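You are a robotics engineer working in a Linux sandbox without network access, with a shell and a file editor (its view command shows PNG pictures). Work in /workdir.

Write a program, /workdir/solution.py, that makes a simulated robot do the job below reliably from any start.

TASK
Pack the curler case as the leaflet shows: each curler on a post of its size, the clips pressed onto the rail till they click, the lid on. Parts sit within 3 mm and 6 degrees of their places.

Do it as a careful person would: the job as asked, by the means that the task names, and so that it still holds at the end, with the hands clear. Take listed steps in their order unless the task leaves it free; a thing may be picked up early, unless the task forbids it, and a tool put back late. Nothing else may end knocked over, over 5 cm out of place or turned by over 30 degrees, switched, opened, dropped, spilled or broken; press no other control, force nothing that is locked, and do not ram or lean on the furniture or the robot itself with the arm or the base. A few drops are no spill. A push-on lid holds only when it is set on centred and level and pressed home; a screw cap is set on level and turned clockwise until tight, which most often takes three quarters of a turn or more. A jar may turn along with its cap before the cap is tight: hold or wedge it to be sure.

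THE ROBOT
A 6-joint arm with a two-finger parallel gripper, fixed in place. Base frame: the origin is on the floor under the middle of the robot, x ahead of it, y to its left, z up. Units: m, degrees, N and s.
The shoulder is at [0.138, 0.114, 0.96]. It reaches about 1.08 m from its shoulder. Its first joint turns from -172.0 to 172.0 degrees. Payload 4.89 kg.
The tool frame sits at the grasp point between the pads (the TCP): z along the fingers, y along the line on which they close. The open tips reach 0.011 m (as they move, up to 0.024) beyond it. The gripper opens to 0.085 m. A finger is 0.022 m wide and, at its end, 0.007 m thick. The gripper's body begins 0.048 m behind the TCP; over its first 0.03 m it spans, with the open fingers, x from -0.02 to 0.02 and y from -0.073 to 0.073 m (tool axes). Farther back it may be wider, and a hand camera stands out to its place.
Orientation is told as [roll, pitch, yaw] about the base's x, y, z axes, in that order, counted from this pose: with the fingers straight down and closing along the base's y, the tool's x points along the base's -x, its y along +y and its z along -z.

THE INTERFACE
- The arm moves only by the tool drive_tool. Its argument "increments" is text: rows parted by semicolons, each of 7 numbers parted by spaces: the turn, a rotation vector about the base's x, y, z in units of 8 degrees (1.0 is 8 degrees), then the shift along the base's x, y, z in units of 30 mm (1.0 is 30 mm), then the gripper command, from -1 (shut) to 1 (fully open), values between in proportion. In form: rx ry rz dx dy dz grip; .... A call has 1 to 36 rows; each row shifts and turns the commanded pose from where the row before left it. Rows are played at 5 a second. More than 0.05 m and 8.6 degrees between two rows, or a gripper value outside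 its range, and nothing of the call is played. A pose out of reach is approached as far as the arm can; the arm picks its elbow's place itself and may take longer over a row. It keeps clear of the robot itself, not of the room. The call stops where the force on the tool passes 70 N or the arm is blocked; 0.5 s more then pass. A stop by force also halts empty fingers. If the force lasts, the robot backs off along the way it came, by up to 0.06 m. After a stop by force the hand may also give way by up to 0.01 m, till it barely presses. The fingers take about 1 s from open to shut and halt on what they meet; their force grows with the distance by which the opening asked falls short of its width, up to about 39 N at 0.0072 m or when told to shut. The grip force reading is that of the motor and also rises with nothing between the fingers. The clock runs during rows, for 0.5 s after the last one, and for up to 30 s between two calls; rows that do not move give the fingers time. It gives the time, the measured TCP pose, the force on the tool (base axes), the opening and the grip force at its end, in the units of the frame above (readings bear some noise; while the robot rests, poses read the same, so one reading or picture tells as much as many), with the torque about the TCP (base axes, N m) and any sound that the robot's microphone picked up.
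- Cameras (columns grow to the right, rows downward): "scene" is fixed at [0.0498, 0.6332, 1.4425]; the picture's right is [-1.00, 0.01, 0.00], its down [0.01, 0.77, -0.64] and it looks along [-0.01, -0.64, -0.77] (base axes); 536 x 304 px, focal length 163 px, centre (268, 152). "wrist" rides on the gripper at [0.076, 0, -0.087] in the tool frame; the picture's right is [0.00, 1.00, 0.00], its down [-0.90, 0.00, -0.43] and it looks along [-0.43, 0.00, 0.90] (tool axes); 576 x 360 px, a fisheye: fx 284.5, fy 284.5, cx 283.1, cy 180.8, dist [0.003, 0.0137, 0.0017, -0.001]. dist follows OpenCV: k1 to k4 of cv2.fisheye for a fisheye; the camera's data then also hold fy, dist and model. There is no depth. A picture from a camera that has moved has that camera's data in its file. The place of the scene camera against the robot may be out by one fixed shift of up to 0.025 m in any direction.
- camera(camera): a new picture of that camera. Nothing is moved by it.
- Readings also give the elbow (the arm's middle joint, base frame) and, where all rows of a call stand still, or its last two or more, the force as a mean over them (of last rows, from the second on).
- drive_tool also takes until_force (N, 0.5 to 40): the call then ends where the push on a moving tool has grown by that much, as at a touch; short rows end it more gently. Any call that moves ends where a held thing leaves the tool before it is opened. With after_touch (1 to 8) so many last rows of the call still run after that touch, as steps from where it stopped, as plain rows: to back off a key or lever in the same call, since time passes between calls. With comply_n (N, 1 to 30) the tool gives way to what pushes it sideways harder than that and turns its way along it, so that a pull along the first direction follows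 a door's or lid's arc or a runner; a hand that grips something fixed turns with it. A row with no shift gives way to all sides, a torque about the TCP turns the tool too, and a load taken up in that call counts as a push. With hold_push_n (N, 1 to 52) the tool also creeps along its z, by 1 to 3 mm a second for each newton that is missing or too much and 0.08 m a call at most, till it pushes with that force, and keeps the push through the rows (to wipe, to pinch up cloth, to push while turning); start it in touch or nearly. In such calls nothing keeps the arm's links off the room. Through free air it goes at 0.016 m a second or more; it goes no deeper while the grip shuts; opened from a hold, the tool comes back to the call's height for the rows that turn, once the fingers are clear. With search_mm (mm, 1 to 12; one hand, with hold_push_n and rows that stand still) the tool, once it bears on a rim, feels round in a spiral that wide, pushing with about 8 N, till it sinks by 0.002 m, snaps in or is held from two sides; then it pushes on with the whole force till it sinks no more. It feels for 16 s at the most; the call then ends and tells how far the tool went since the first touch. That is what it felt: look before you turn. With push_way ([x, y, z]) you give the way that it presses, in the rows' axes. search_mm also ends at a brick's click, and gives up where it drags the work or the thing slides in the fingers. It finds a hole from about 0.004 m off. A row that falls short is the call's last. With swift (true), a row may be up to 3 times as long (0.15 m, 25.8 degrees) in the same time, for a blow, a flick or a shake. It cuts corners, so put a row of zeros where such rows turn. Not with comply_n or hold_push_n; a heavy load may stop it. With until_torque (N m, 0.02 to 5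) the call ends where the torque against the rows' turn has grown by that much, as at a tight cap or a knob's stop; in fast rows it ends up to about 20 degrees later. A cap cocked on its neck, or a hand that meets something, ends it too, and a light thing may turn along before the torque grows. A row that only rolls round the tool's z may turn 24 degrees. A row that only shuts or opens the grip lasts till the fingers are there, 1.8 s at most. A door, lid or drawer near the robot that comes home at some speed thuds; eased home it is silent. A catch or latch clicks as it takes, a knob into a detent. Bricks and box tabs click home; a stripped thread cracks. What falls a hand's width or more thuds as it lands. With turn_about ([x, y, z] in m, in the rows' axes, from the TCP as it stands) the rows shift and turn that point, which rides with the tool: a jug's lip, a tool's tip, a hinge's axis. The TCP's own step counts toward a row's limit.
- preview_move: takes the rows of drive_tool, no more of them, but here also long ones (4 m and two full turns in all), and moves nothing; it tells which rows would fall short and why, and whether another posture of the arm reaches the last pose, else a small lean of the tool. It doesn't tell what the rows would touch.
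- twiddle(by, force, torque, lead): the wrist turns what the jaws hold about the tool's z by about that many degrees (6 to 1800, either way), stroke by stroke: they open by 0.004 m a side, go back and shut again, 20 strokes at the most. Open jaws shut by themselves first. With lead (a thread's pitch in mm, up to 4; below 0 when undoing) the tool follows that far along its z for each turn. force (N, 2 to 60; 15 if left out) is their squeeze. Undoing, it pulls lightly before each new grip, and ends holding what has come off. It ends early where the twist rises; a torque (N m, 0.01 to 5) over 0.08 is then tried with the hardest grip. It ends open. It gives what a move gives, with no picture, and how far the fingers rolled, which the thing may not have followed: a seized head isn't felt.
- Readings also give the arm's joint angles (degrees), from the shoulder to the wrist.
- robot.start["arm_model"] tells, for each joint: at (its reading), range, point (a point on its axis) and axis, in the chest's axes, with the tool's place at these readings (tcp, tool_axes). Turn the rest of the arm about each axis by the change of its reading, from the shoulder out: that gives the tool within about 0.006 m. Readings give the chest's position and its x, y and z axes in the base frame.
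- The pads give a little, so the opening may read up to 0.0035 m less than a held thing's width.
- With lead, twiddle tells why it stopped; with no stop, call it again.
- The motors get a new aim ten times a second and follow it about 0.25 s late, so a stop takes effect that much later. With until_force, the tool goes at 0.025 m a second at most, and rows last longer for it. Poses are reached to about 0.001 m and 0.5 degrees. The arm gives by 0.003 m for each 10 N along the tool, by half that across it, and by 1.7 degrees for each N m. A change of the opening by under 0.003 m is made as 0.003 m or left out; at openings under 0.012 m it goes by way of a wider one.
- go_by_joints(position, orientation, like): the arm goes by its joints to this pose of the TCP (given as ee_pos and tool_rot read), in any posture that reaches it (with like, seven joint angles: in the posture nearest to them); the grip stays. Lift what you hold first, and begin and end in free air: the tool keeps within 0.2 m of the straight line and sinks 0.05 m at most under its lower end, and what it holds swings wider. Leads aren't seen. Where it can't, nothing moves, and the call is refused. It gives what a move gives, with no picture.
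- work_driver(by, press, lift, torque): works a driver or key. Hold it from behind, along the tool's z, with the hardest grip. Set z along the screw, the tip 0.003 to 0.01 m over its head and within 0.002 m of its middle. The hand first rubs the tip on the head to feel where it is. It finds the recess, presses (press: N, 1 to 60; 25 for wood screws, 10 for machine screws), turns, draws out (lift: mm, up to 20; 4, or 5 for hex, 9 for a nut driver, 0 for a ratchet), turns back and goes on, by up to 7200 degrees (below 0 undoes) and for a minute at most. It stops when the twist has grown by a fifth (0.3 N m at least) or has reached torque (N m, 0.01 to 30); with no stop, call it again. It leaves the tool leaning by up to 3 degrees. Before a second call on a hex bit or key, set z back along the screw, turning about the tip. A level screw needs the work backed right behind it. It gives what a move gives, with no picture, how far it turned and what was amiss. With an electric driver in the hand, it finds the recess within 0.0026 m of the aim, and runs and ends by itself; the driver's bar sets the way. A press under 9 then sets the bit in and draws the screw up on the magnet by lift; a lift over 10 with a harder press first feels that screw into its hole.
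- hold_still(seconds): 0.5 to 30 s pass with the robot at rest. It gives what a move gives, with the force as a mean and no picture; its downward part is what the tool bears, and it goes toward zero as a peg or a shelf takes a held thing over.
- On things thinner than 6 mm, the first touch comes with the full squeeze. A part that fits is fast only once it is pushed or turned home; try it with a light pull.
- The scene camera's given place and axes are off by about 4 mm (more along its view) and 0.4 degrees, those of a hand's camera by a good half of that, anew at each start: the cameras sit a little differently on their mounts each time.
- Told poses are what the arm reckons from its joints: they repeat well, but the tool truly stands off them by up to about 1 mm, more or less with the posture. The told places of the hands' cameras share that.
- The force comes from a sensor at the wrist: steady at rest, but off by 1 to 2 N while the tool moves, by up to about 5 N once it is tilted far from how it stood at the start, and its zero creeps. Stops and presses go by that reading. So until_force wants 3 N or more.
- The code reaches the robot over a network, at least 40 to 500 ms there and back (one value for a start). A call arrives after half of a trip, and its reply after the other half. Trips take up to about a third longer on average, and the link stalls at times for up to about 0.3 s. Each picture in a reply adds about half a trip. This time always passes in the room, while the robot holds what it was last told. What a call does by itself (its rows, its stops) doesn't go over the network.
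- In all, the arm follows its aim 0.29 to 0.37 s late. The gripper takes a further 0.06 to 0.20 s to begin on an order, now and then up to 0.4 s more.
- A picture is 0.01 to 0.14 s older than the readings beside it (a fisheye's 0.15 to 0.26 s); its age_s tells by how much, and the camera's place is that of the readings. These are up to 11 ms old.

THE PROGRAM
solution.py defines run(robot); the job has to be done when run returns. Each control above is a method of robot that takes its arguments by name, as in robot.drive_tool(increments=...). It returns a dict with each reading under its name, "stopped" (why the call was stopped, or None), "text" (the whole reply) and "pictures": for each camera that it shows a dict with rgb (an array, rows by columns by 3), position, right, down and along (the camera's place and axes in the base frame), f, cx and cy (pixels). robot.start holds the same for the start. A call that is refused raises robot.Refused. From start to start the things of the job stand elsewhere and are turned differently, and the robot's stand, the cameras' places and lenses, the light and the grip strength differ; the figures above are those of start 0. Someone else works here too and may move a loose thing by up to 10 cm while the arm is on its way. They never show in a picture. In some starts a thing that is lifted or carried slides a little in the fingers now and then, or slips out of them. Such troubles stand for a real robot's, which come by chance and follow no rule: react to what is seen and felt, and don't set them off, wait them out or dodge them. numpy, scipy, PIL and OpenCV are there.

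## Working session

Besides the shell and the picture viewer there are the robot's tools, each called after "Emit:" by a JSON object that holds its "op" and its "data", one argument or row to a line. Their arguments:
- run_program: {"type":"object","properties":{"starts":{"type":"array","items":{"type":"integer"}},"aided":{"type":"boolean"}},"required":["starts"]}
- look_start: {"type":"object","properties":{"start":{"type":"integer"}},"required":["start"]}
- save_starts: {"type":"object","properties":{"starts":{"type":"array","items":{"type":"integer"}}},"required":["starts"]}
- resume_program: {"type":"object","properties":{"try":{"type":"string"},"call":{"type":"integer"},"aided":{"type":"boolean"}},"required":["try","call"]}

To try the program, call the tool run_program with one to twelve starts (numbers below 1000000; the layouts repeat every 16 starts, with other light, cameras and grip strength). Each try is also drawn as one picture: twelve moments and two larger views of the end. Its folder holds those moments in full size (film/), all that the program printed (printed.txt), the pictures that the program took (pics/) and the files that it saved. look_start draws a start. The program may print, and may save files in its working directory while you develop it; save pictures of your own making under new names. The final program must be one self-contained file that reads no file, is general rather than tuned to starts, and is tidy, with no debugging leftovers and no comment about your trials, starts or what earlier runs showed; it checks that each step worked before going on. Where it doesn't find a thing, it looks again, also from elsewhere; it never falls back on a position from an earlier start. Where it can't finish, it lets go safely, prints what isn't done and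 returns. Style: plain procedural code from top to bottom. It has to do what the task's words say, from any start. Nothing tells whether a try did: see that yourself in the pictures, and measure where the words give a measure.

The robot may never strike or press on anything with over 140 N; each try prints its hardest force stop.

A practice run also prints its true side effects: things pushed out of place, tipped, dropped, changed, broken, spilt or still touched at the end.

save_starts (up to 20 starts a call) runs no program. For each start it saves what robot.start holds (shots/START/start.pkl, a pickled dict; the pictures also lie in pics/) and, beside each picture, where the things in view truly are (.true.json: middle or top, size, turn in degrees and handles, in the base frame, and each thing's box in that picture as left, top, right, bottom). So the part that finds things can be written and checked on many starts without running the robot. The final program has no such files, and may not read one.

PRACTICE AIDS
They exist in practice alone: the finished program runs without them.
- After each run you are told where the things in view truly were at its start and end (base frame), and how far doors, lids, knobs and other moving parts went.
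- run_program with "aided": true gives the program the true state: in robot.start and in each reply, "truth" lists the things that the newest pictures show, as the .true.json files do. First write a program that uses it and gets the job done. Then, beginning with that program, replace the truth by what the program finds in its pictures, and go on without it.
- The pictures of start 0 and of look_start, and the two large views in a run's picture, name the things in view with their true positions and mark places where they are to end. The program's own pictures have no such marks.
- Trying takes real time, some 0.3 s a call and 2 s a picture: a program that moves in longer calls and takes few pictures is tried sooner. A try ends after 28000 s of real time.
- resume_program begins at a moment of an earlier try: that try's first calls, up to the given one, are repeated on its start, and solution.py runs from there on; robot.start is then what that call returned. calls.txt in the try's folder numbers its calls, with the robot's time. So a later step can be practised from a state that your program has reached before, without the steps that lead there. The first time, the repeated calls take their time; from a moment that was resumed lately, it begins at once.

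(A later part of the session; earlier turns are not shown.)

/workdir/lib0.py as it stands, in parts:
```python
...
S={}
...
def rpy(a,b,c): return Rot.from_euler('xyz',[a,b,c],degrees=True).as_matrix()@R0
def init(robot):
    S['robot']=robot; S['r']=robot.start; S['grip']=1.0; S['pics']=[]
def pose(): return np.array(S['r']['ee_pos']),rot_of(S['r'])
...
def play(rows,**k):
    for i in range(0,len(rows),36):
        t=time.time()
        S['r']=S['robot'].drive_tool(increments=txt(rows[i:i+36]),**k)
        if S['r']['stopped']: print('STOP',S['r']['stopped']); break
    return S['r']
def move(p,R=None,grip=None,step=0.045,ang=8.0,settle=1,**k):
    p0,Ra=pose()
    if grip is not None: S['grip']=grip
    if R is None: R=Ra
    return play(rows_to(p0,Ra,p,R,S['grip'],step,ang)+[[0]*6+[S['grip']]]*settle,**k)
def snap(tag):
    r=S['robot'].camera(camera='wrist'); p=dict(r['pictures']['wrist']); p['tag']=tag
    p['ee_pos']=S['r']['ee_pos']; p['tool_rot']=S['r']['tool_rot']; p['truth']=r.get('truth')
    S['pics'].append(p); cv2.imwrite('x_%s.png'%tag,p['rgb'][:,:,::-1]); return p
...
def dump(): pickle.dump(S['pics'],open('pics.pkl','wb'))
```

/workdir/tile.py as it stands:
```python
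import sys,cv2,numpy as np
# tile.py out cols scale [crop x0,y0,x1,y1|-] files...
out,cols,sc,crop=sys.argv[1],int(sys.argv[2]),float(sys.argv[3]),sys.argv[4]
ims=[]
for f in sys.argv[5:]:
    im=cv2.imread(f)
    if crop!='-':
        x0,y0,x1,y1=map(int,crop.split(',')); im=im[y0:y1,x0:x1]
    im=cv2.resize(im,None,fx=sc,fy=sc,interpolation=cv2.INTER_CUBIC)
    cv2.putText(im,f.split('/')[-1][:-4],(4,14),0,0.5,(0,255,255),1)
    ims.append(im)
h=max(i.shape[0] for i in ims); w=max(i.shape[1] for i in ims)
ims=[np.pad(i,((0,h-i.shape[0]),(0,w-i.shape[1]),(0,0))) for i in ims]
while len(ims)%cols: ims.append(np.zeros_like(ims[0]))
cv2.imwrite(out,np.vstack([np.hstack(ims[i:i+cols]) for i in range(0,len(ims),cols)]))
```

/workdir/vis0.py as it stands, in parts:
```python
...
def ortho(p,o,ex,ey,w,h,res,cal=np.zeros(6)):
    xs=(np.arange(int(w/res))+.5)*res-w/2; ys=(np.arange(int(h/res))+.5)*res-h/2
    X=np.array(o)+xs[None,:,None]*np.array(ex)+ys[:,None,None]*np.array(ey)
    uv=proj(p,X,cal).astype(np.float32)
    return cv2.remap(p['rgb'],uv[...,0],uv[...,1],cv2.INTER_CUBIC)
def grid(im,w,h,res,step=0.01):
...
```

View /workdir/v/a.png

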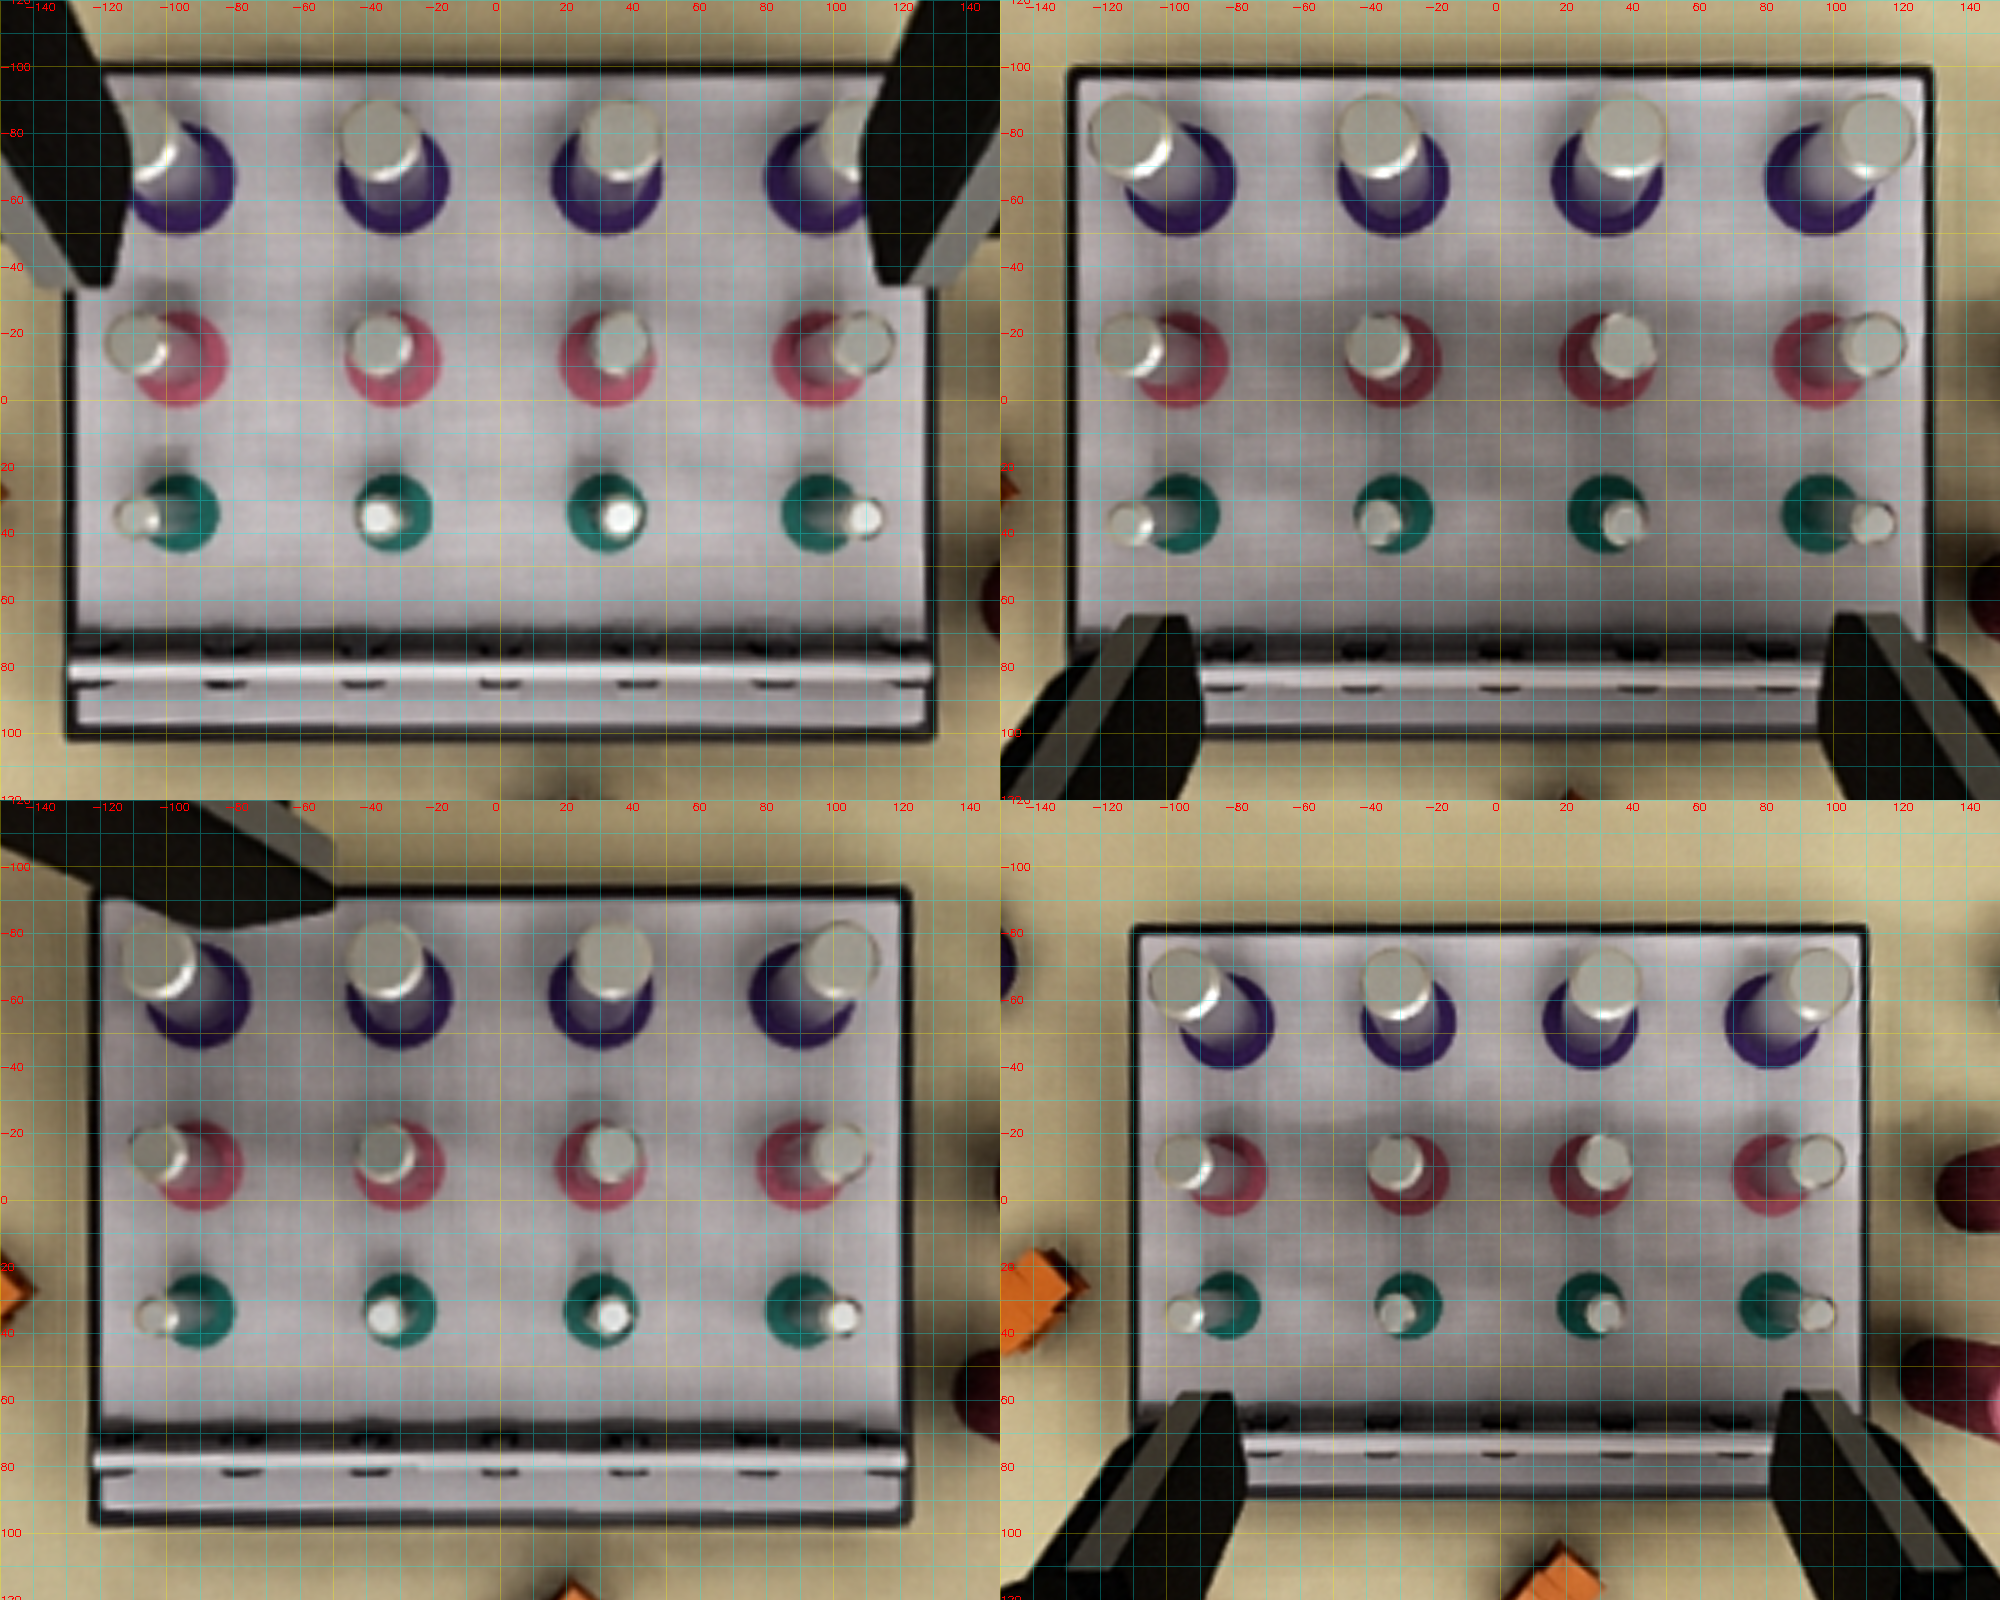

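View /workdir/v/b.png

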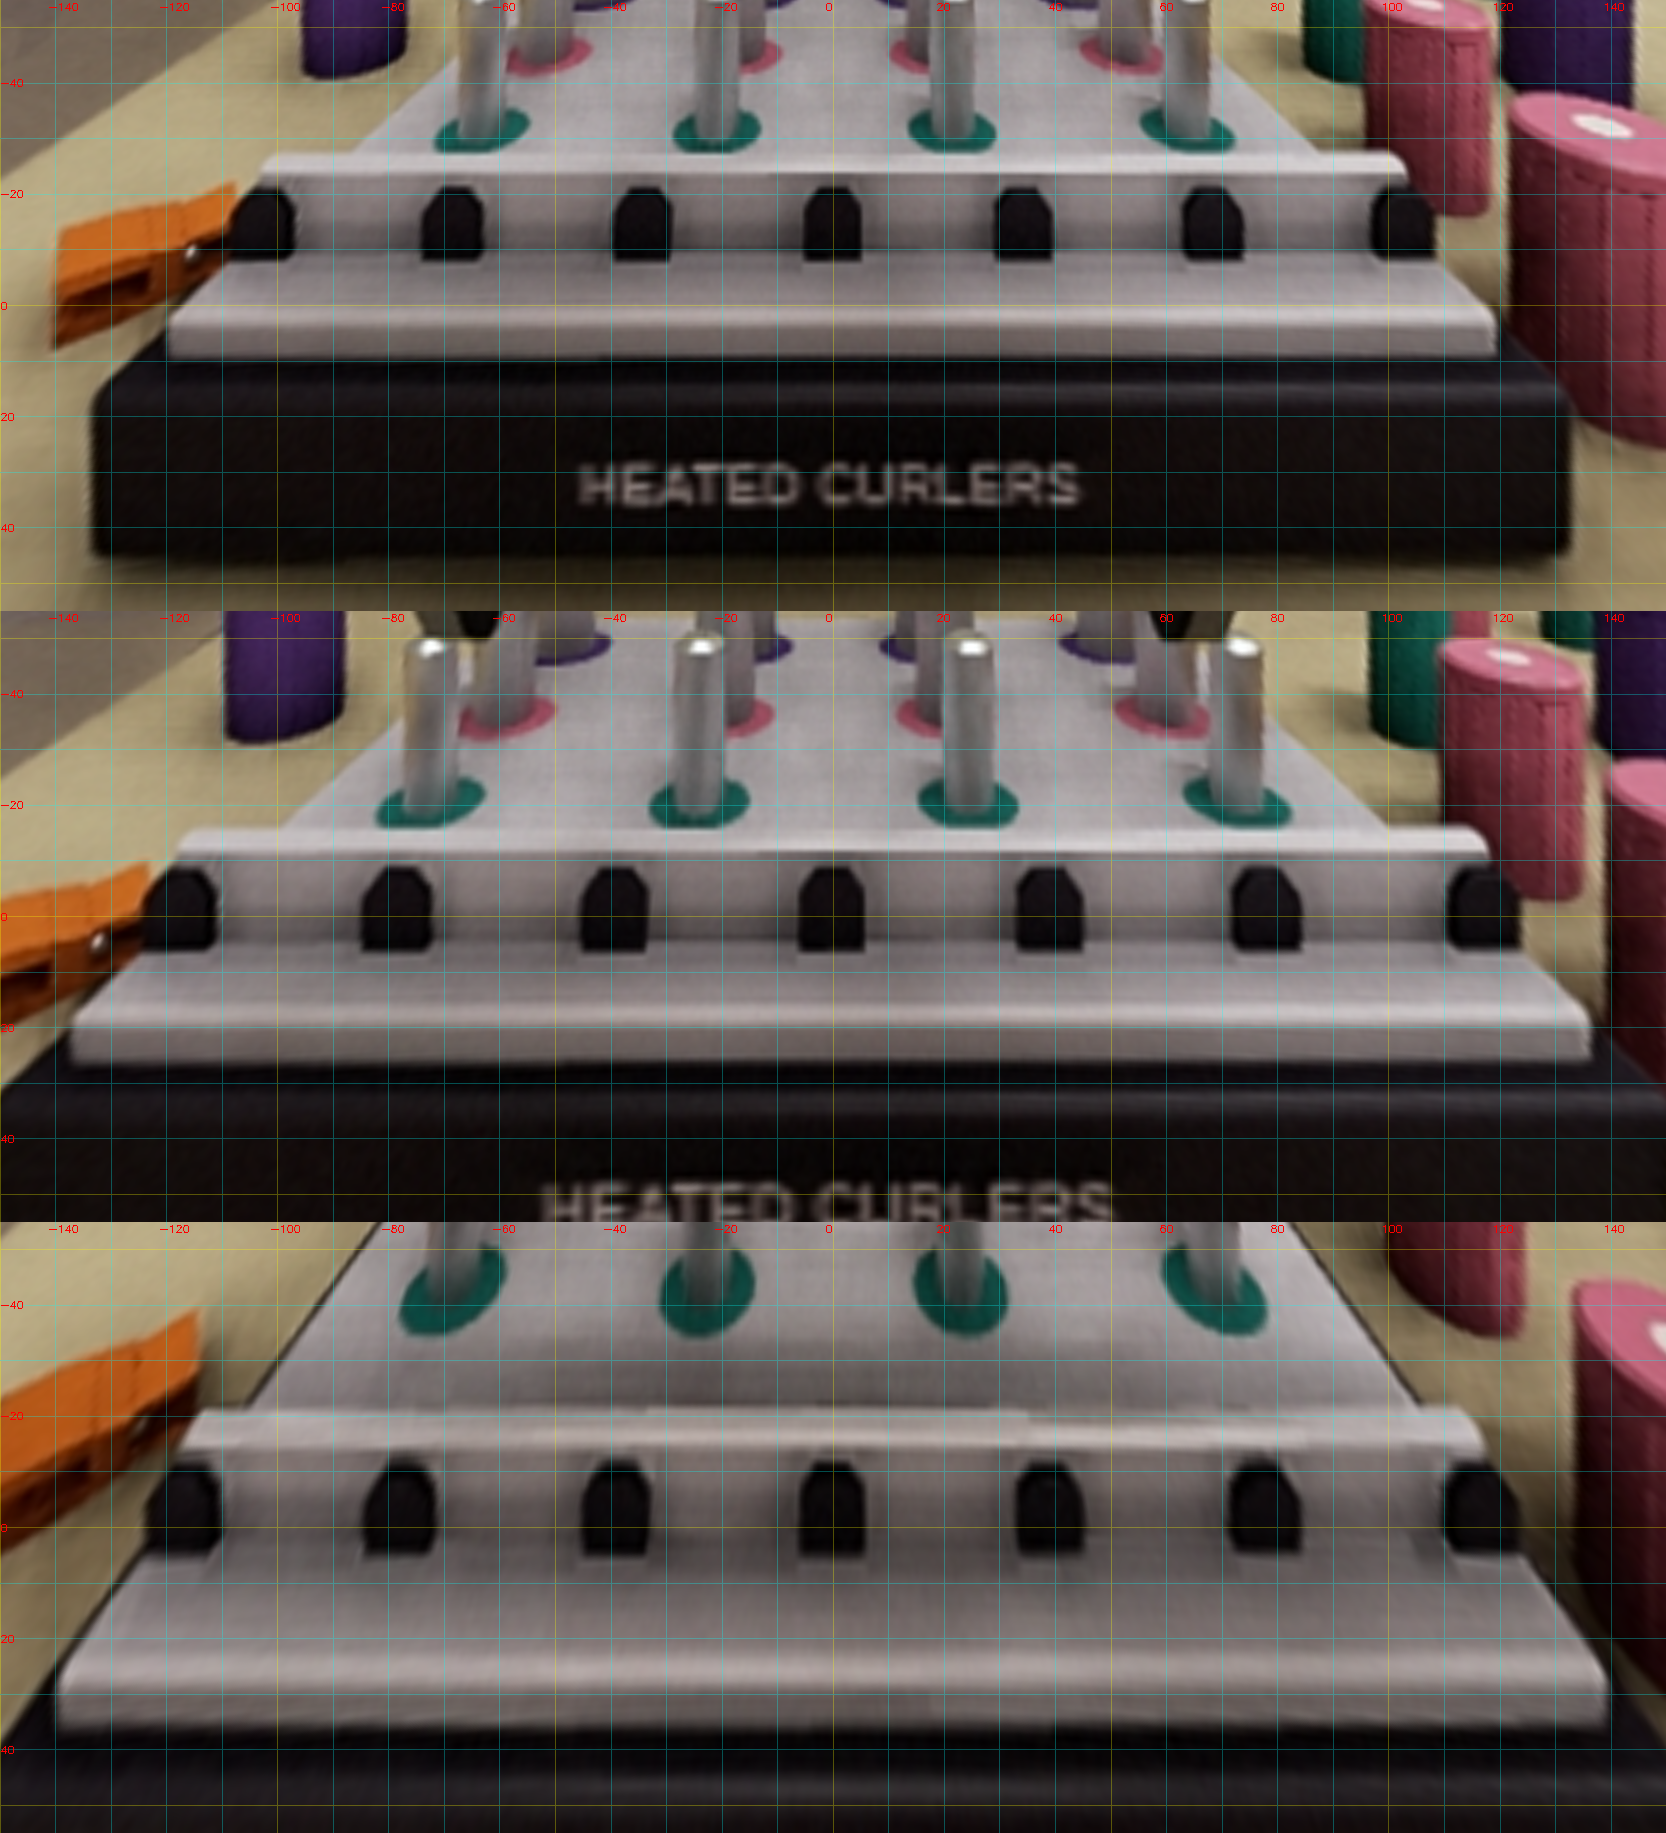

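```bash
cd /workdir; cat > e3.py <<'E'
def ssnap(tag):
    r=S['robot'].camera(camera='scene'); p=dict(r['pictures']['scene']); p['tag']=tag
    p['ee_pos']=S['r']['ee_pos']; p['tool_rot']=S['r']['tool_rot']; S['pics'].append(p); cv2.imwrite('x_%s.png'%tag,p['rgb'][:,:,::-1])
def G(w): return w/0.0425-1
def grip(w):
    S['grip']=G(w); r=play([[0]*6+[S['grip']]]*2); return r
def brief(tag):
    r=S['r']; print(tag,r['ee_pos'],r['tool_rot'],'F',r['ft_force'],'T',r['torque'],'gap',r['finger_gap'],r['finger_force'],[l for l in r['text'].split('\n') if 'sound' in l or 'click' in l or 'heard' in l])
def tru(name,near):
    T=[t for t in S['robot'].camera(camera='wrist')['truth'] if name in t['name']]
    T.sort(key=lambda t:np.linalg.norm(np.array(t['centre'][:2])-near[:2])); print('   truth',T[:1]); return T[0]
def run(robot):
    init(robot)
    sc=robot.start['pictures']['scene']; print(sc['position'],sc['along'])
    a=np.array(sc['along']); h=np.degrees(np.arctan2(a[1],a[0]))
    c=np.array([0.238,0.497,1.283]); tgt=c+0.27*np.array([np.cos(np.radians(h)),np.sin(np.radians(h)),0])+[0,0,-0.22]
    move([0.6,0.2,1.06],rpy(0,0,0)); move([tgt[0]+0.1,tgt[1],tgt[2]]); 
    for yaw,g in ((h,0.085),(h,0.034),(h+90,0.034)):
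        move(tgt,rpy(0,0,yaw),grip=G(g),settle=6); ssnap('hand%d_%d'%(yaw-h,g*1000))
    R=rpy(0,0,0); move([0.55,0.3,1.0],R)
    off=np.array([0.0013,0.0002])
    # curlers with growing offsets
    for k,(x,y,d,lx,ly,e) in enumerate([(0.415,0.095,.041,96,66,0),(0.482,0.032,.041,32,66,0.002),(0.653,0.101,.041,-32,66,0.0035),(0.48,-0.06,.027,96,-34,0.002)]):
        p=np.array([x,y])+off; R=rpy(0,0,0 if k!=2 else 0)
        move([*p,0.9],R,grip=G(d+0.016)); move([*p,0.80],settle=2); grip(0); brief('grasp'); move([*p,0.9]); snap('held%d'%k)
        q=np.array([0.58+ly/1000+e,0.4-lx/1000])+off
        move([*q,0.9]); move([*q,0.888],settle=2); snap('above%d'%k); brief('above')
        move([*q,0.838],step=0.004,until_force=5,settle=0); brief('down'); play([[0]*6+[S['grip']]]*3); brief('rest')
        grip(d+0.012); move([*q,0.9]); tru('curler',q)
    # clip
    c=np.array([0.469,0.712])+off; w=-157.
    move([0.55,0.5,0.95],rpy(0,0,90),grip=G(0.045)); move([*c,0.9],rpy(0,0,w+360))
    R=rpy(0,55,w); wd=np.array([np.cos(np.radians(w)),np.sin(np.radians(w)),0])
    z=0.74+0.002+0.0235*np.cos(np.radians(55))+0.011*np.sin(np.radians(55))
    P=np.array([*c,z])+wd*0.012
    move(P+[0,0,0.08],R); move(P+[0,0,0.02],settle=3); snap('clip_pre'); move(P,settle=2); brief('at clip'); grip(0); brief('clip held'); snap('clip_held')
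    move(P+[0,0,0.08]); snap('clip_up'); ssnap('clip_up_s')
    R2=rpy(0,-35,w); move(P+[0,0,0.08],R2); snap('clip_turned'); ssnap('clip_turned_s')
    move([P[0],P[1],0.79],settle=2); move([P[0],P[1],0.755],step=0.002,until_force=3,settle=0); brief('stood'); snap('clip_stood')
    grip(0.045); p,_=pose(); move(p+[0,0,0.07]); move(p+[0,0,0.07],rpy(0,0,w),settle=3); snap('clip_standing'); t=tru('clip',p)
    for yy in (45,90): move(p+[0,0,0.05],rpy(0,0,w-yy),settle=3); snap('clip_standing%d'%yy)
    dump()
E
cat lib0.py e3.py > solution.py
```

```text
(no output)
```

Emit:
{"op": "run_program", "data": {
  "starts": [3],
  "aided": true
}}

```text
start 3: the program ran to its end; ended at 131 s after 87 calls; force stops 0; side effects: none; picture: runs/005_start3/film.png
truly, at the start (base frame, m): curler case middle [0.58, 0.4, 0.781], turned -90.0 degrees; large curler middle [0.415, 0.095, 0.77], turned 90.0 degrees; large curler middle [0.683, 0.616, 0.77], turned 118.0 degrees; large curler middle [0.482, 0.032, 0.77], turned -127.0 degrees; large curler middle [0.653, 0.101, 0.77], turned -128.0 degrees; medium curler middle [0.589, 0.206, 0.77], turned 68.0 degrees; medium curler middle [0.763, 0.105, 0.77], turned 31.0 degrees; medium curler middle [0.519, 0.103, 0.77], turned 149.0 degrees; medium curler middle [0.514, 0.221, 0.77], turned 163.0 degrees; small curler middle [0.764, 0.043, 0.77], turned -83.0 degrees; small curler middle [0.48, -0.06, 0.77], turned -98.0 degrees; small curler middle [0.579, 0.087, 0.77], turned -131.0 degrees; small curler middle [0.67, 0.183, 0.77], turned -101.0 degrees; curler case lid middle [0.668, 0.793, 0.791], turned 9.0 degrees; curler clip middle [0.469, 0.712, 0.748], turned -67.0 degrees; curler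 clip middle [0.478, 0.922, 0.748], turned -82.0 degrees
truly, at the end (base frame, m): curler case middle [0.567, 0.478, 0.781], turned -71.0 degrees; large curler middle [0.414, 0.063, 0.77], turned 95.0 degrees; large curler middle [0.683, 0.616, 0.77], turned 118.0 degrees; large curler middle [0.639, 0.469, 0.812], turned -106.0 degrees; large curler middle [0.618, 0.417, 0.802], turned -113.0 degrees; medium curler middle [0.589, 0.206, 0.77], turned 68.0 degrees; medium curler middle [0.519, 0.103, 0.77], turned 149.0 degrees; medium curler middle [0.514, 0.221, 0.77], turned 163.0 degrees; small curler middle [0.548, 0.302, 0.77], turned -101.0 degrees; small curler middle [0.579, 0.087, 0.77], turned -131.0 degrees; curler case lid middle [0.669, 0.794, 0.791], turned 9.0 degrees; curler clip middle [0.449, 0.702, 0.758], turned -60.0 degrees; curler clip middle [0.478, 0.922, 0.748], turned -82.0 degrees; curler clip middle [0.529, 0.636, 0.748], turned 25.0 degrees; curler clip middle [0.405, 0.53, 0.748], turned 80.0 degrees; curler clip middle [0.48, 0.819, 0.748], turned 138.0 degrees
, 0.02] gap 0.04 29.2 []
STOP stopped in row 5: the force on the tool changed by as much as was asked; the commanded pose now lies on the row's line, as far along as the tool got
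down [0.649, 0.368, 0.8794] [0.2, 0.3, -0.1] F [0.2, -0.8, -0.5] T [0.1, 0.02, 0.01] gap 0.04 29.2 []
rest [0.6494, 0.3681, 0.8796] [0.2, 0.1, -0.1] F [-0.9, -0.3, 0.5] T [0.07, 0.12, 0.01] gap 0.04 29.1 []
   truth [{'name': 'large curler', 'centre': [0.646, 0.368, 0.812], 'size': [0.041, 0.041, 0.06], 'yaw': -125.0, 'tilt': 0, 'foot_top_z': [0.782, 0.842]}]
grasp [0.6542, 0.1018, 0.8002] [0.2, 0.1, 0.2] F [-0.1, -0.5, 0.7] T [0.08, 0.03, 0.02] gap 0.0404 30.1 []
above [0.6515, 0.4321, 0.8884] [0.0, 0.0, 0.1] F [1.2, -1.2, -0.3] T [-0.06, 0.03, 0.0] gap 0.0404 29.4 []
STOP stopped in row 4: the force on the tool changed by as much as was asked; the commanded pose now lies on the row's line, as far along as the tool got
down [0.651, 0.4317, 0.882] [0.0, 0.0, 0.1] F [0.6, -1.1, 0.8] T [-0.02, 0.05, 0.02] gap 0.0404 29.6 []
rest [0.6513, 0.432, 0.882] [-0.2, 0.0, 0.1] F [0.7, -2.9, 0.2] T [-0.06, 0.05, 0.03] gap 0.0404 30.1 []
   truth [{'name': 'large curler', 'centre': [0.618, 0.417, 0.802], 'size': [0.041, 0.041, 0.06], 'yaw': -113.0, 'tilt': 90, 'foot_top_z': [0.774, 0.83]}]
grasp [0.4821, -0.0595, 0.8006] [0.1, -0.1, 0.1] F [0.7, -0.5, 0.0] T [0.07, 0.13, 0.01] gap 0.0264 29.5 []
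above [0.5491, 0.3045, 0.8888] [0.1, -0.1, 0.1] F [0.2, -0.4, -0.6] T [0.05, 0.04, 0.02] gap 0.0264 29.9 []
down [0.5498, 0.3036, 0.8377] [0.1, -0.1, 0.1] F [0.4, -0.3, -0.4] T [0.07, 0.07, 0.01] gap 0.0264 29.8 []
rest [0.5499, 0.3036, 0.8379] [0.1, -0.1, 0.1] F [0.4, -0.2, -0.5] T [0.06, 0.07, 0.02] gap 0.0264 29.9 []
   truth [{'name': 'small curler', 'centre': [0.548, 0.302, 0.77], 'size': [0.027, 0.027, 0.06], 'yaw': -101.0, 'tilt': 0, 'foot_top_z': [0.74, 0.8]}]
at clip [0.4598, 0.7074, 0.7639] [-0.2, 54.7, -156.7] F [0.0, -2.8, -1.3] T [0.25, -0.14, 0.31] gap 0.0452 0.1 []
clip held [0.4597, 0.7074, 0.764] [-0.2, 54.7, -156.7] F [0.1, -2.7, -1.4] T [0.24, -0.16, 0.3] gap 0.026 29.6 []
STOP stopped in row 5: the force on the tool changed by as much as was asked; the commanded pose now lies on the row's line, as far along as the tool got
stood [0.4595, 0.7076, 0.7833] [-0.4, -27.9, -156.6] F [0.0, 0.2, 0.9] T [0.02, -0.02, 0.07] gap 0.026 29.8 []
   truth [{'name': 'curler clip', 'centre': [0.449, 0.702, 0.758], 'size': [0.026, 0.017, 0.037], 'yaw': -60.0, 'tilt': 0, 'foot_top_z': [0.74, 0.777]}]
```

```bash
cd /workdir; d=runs/005_start3; cut -c1-220 $d/printed.txt | head -12; python3 tile.py v/a.png 3 1 - $d/x_hand*.png $d/x_held[0-3].png $d/x_above*.png $d/x_clip_*.png
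```

```text
[0.2375 0.4971 1.2834] [ 0.67   -0.1108 -0.7341]
grasp [0.4162, 0.0947, 0.8018] [-0.4, -0.3, -0.2] F [0.3, -0.3, 3.7] T [0.05, 0.05, 0.0] gap 0.0312 14.4 []
above [0.6474, 0.3037, 0.8884] [-0.3, -0.2, -0.2] F [0.7, -0.3, 0.3] T [0.04, 0.1, 0.02] gap 0.0312 14.3 []
STOP stopped in row 13: the force on the tool changed by as much as was asked; the commanded pose now lies on the row's line, as far along as the tool got
down [0.6466, 0.3045, 0.8445] [-0.3, -0.2, -0.2] F [0.3, -0.3, 0.5] T [0.09, 0.06, 0.01] gap 0.0312 13.9 []
rest [0.6466, 0.3044, 0.8446] [-0.3, -0.2, -0.2] F [0.3, -0.2, 0.0] T [0.05, 0.05, 0.0] gap 0.0312 13.7 []
   truth [{'name': 'medium curler', 'centre': [0.589, 0.206, 0.77], 'size': [0.034, 0.034, 0.06], 'yaw': 68.0, 'tilt': 0, 'foot_top_z': [0.74, 0.8]}]
grasp [0.4836, 0.0313, 0.8002] [0.2, 0.1, -0.2] F [0.3, -0.2, 0.2] T [0.03, 0.06, 0.03] gap 0.04 29.3 []
above [0.6496, 0.3681, 0.8882] [0.2, 0.1, -0.2] F [0.3, -0.2, -0.3] T [0.03, 0.05, 0.02] gap 0.04 29.2 []
STOP stopped in row 5: the force on the tool changed by as much as was asked; the commanded pose now lies on the row's line, as far along as the tool got
down [0.649, 0.368, 0.8794] [0.2, 0.3, -0.1] F [0.2, -0.8, -0.5] T [0.1, 0.02, 0.01] gap 0.04 29.2 []
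rest [0.6494, 0.3681, 0.8796] [0.2, 0.1, -0.1] F [-0.9, -0.3, 0.5] T [0.07, 0.12, 0.01] gap 0.04 29.1 []
```

View /workdir/v/a.png

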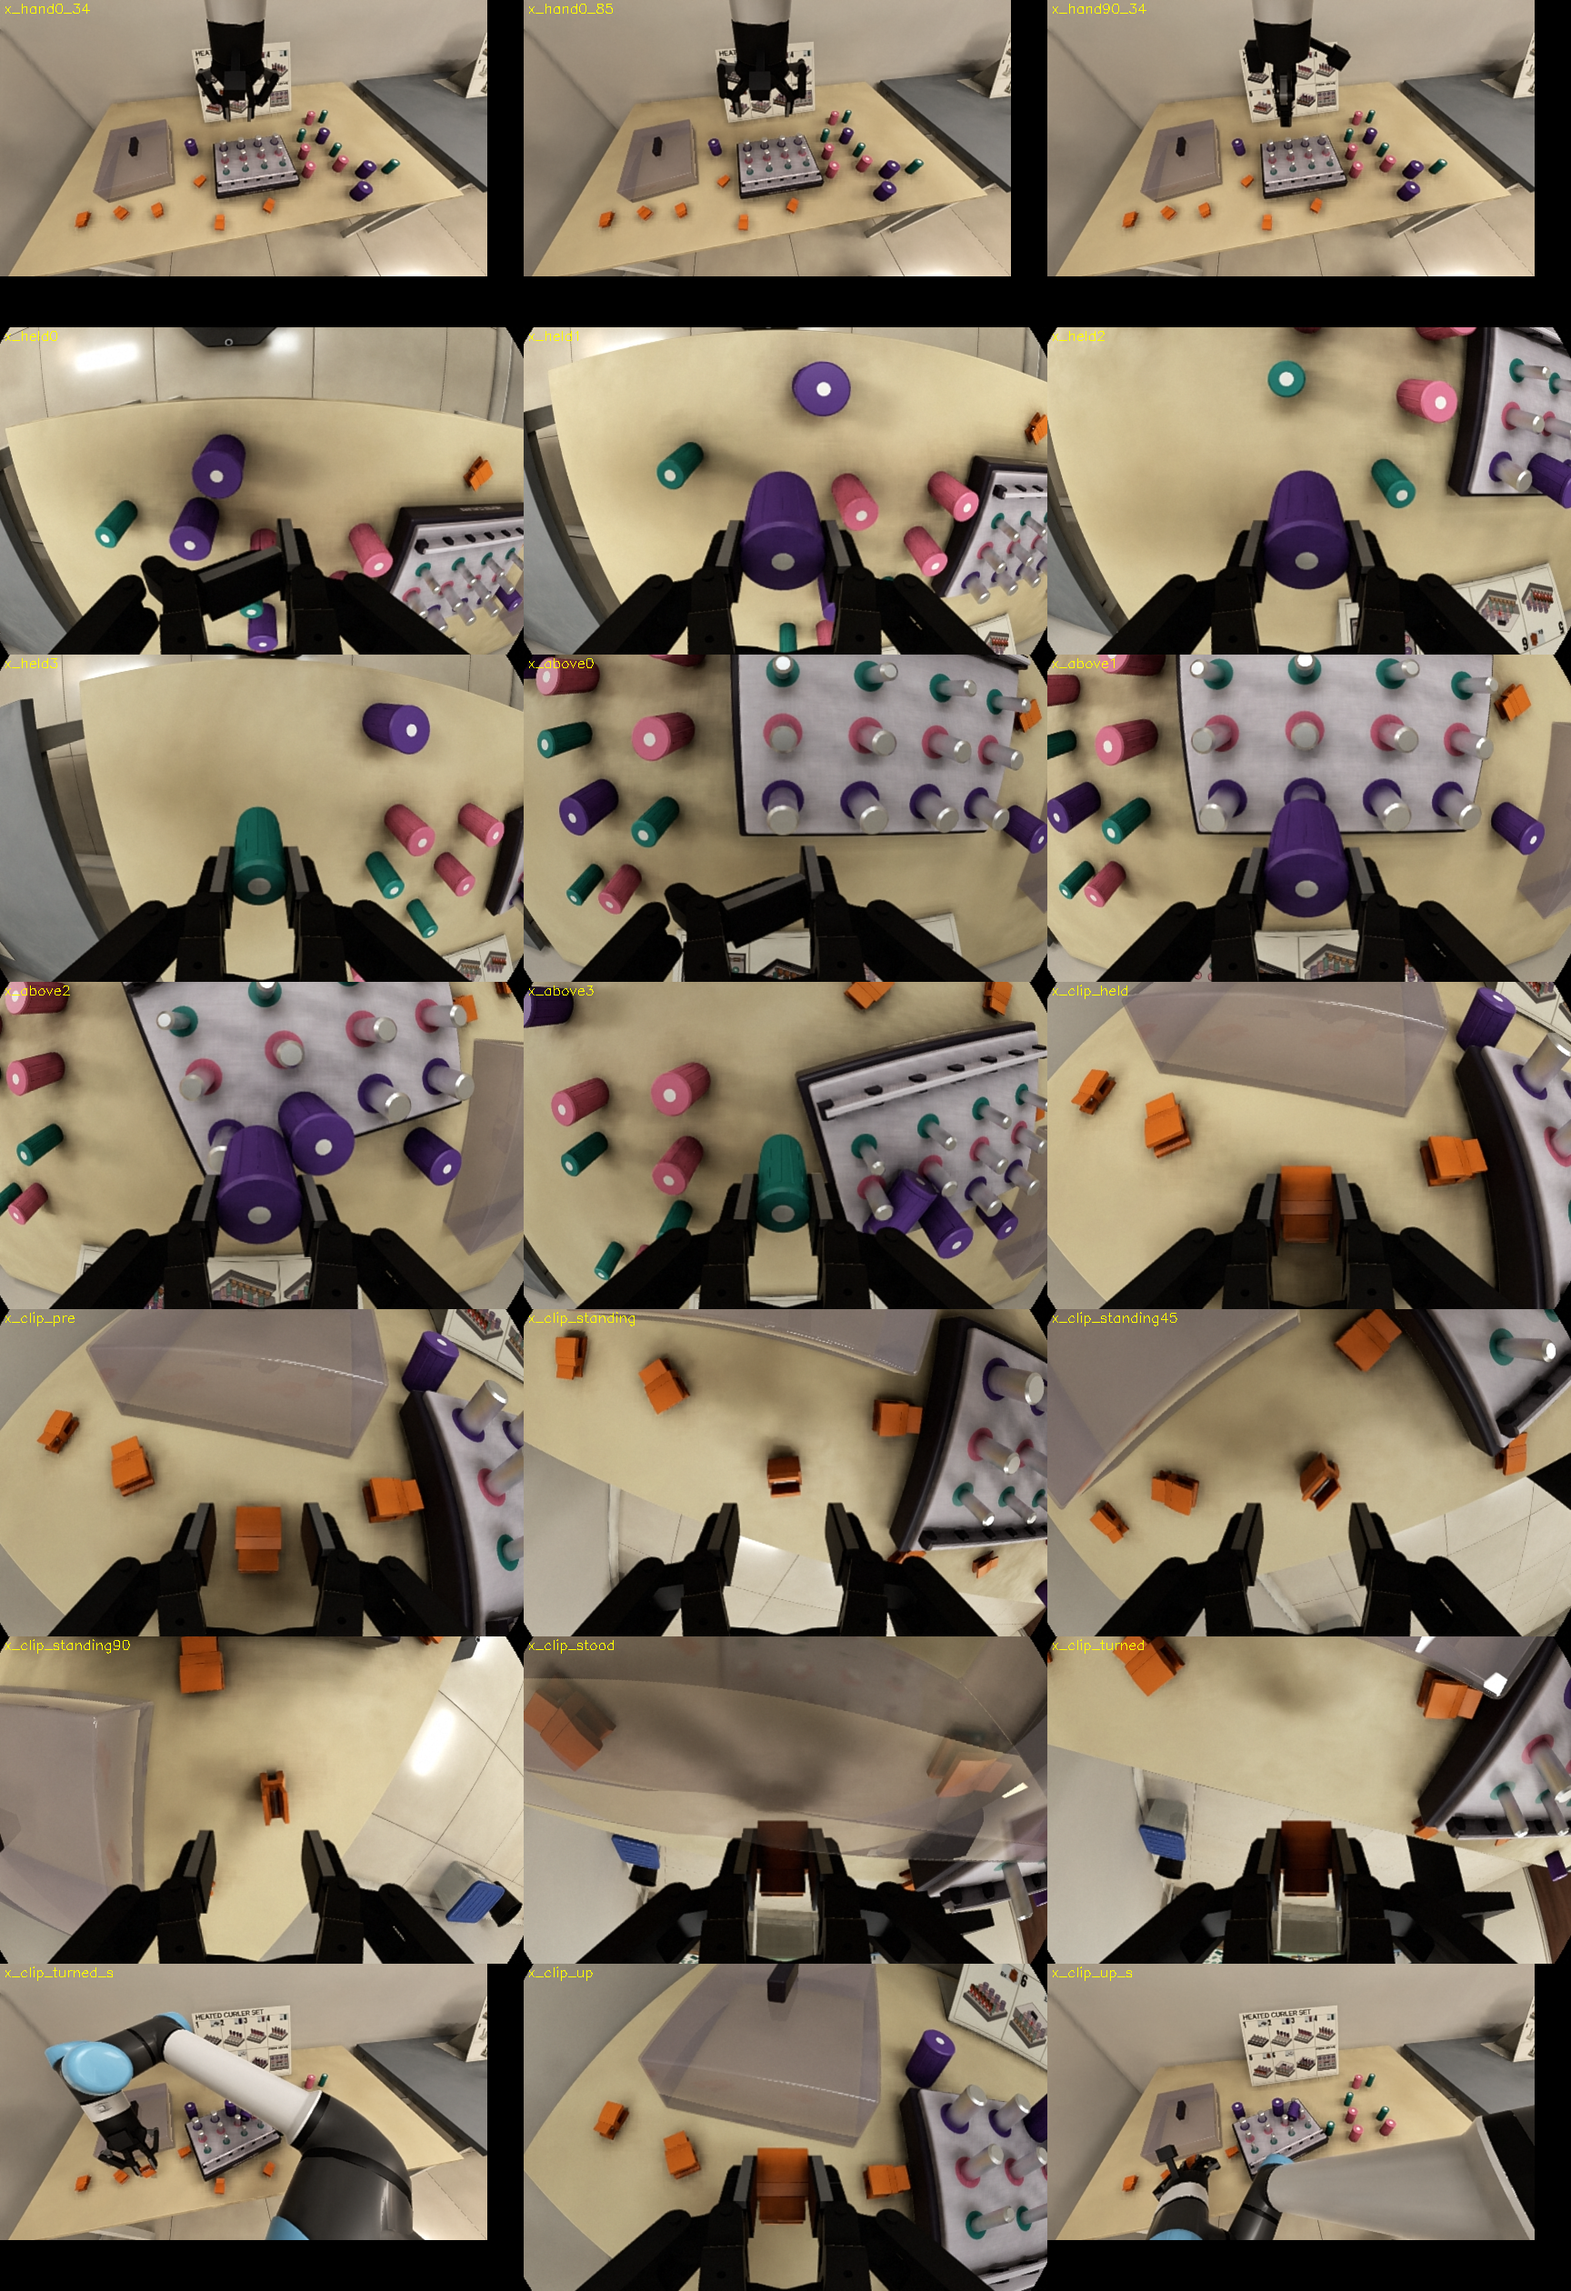

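```bash
cd /workdir; cat > t3.py <<'E'
from vis0 import *
P={p['tag']:p for p in pickle.load(open('runs/005_start3/pics.pkl','rb'))}
R0=np.diag([-1.,1,-1]); ims=[]
for tag,ax in (('hand0_85',1),('hand0_34',1),('hand90_34',0)):
    p=P[tag]; R=Rot.from_euler('xyz',p['tool_rot'],degrees=True).as_matrix()@R0; o=np.array(p['ee_pos'])-R[:,2]*0.08
    print(tag,p['ee_pos'],p['tool_rot'])
    p['rgb']=(255*(p['rgb']/255.)**0.5).astype(np.uint8)
    ims.append(grid(ortho(p,o,R[:,ax],R[:,2],0.26,0.30,0.0005),0.26,0.30,0.0005))
cv2.imwrite('v/a.png',np.hstack(ims)[:,:,::-1])
E
python3 t3.py; d=runs/005_start3; python3 tile.py v/b.png 3 4 220,120,350,260 $d/x_clip_standing*.png
```

```text
hand0_85 [0.5042, 0.4518, 1.0628] [0.1, 0.0, -9.4]
hand0_34 [0.5047, 0.453, 1.0629] [0.1, -0.1, -9.4]
hand90_34 [0.5048, 0.4533, 1.0628] [-0.1, 0.0, 80.5]
```

View /workdir/v/a.png

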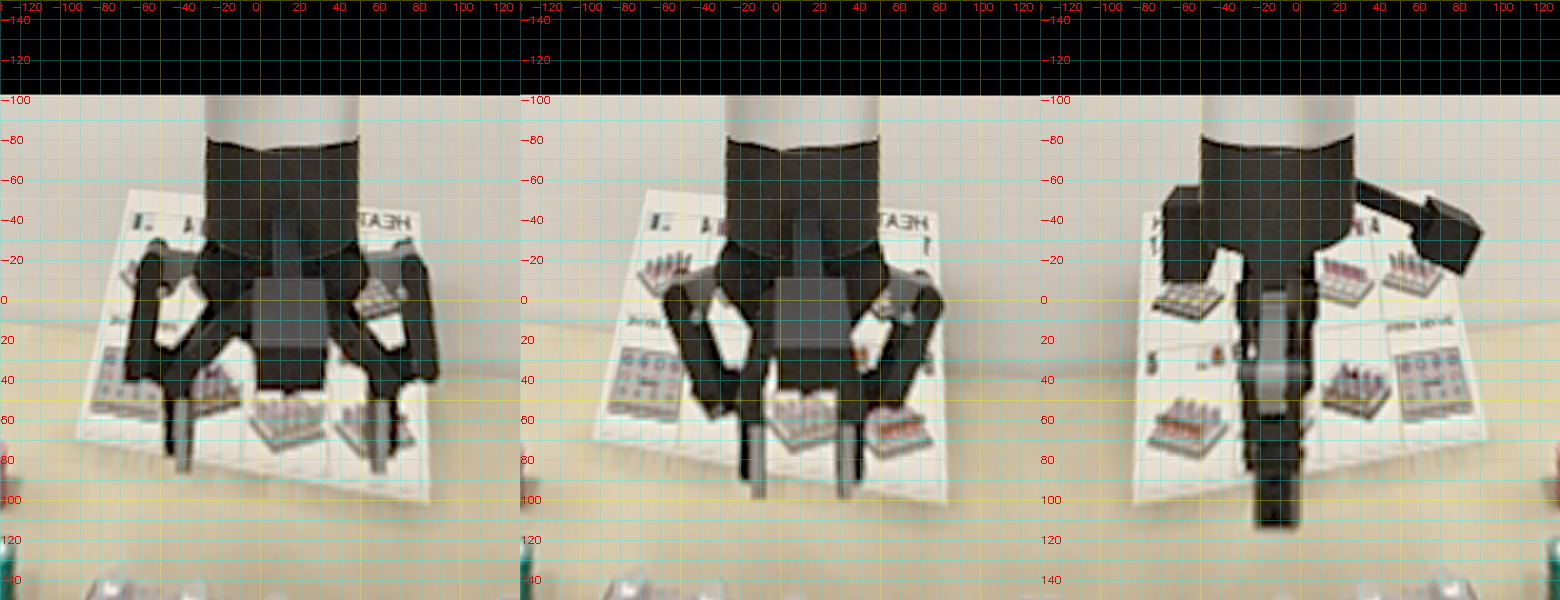

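View /workdir/v/b.png

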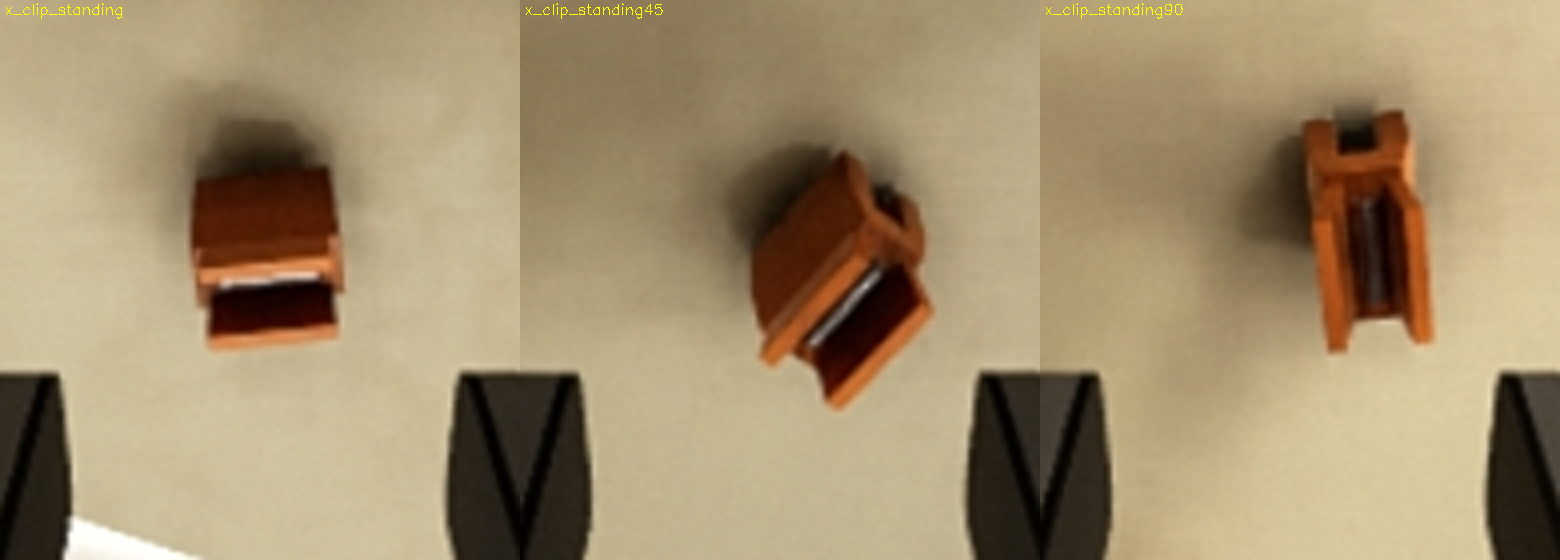

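```bash
cd /workdir; sed -n '1,/^def run/p' e3.py | head -n -1 > lib1.py; cat > e4.py <<'E'
def uv(a): return np.array([np.cos(np.radians(a)),np.sin(np.radians(a)),0])
def run(robot):
    init(robot); S['grip']=G(0.035)
    off=np.array([0.0013,0.0002,0])
    t=tru('clip',np.array([0.449,0.702])); c=np.array(t['centre'])+off; c[2]=0
    R=rpy(0,0,t['yaw']+180)
    move(c+[0,0,0.86],R); move(c+[0,0,0.74+0.0238+0.020],settle=2); grip(0); brief('clip held'); snap('held')
    move(c+[0,0,0.92])
    t=tru('curler case',c); k=np.array(t['centre'])+off; k[2]=0; a=t['yaw']
    q=k+uv(a)*-0.02+uv(a+90)*-0.0785
    R=rpy(0,0,a+180); move(q+[0,0,0.92],R); zs=0.782+0.0238+0.020
    move(q+[0,0,zs+0.024],settle=3); brief('above'); snap('above')
    for dz in np.arange(0.020,-0.012,-0.002):
        p0,_=pose()
        r=play([[0,0,0,0,0,(-0.004 if dz>0.0199 else -0.002)/0.03,S['grip']]]+[[0]*6+[S['grip']]]*2); brief('dz %.3f'%dz)
        if abs(r['ft_force'][2])>30: break
    print(r['text']); snap('pressed')
    grip(0.025); p,_=pose(); move(p+[0,0,0.08],settle=2); snap('after'); tru('clip',q); tru('curler case',q)
    # lid drag by friction
    move([0.55,0.6,0.98],rpy(0,0,50),grip=-1)
    t=tru('lid',c); L=np.array(t['centre']); L[2]=0
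    q=L-uv(50)*0.10
    move(q+[0,0,0.86],rpy(0,-15,50),settle=2); brief('over lid')
    move(q+[0,0,0.82],step=0.003,until_force=8,settle=0); brief('on lid')
    r=play([[0,0,0,0,-0.004/0.03,0,-1]]*10,hold_push_n=10); brief('dragged'); tru('lid',c); snap('drag')
    p,_=pose(); move(p+[0,0,0.08])
    dump()
E
cat lib0.py lib1.py e4.py > solution.py
```

```text
(no output)
```

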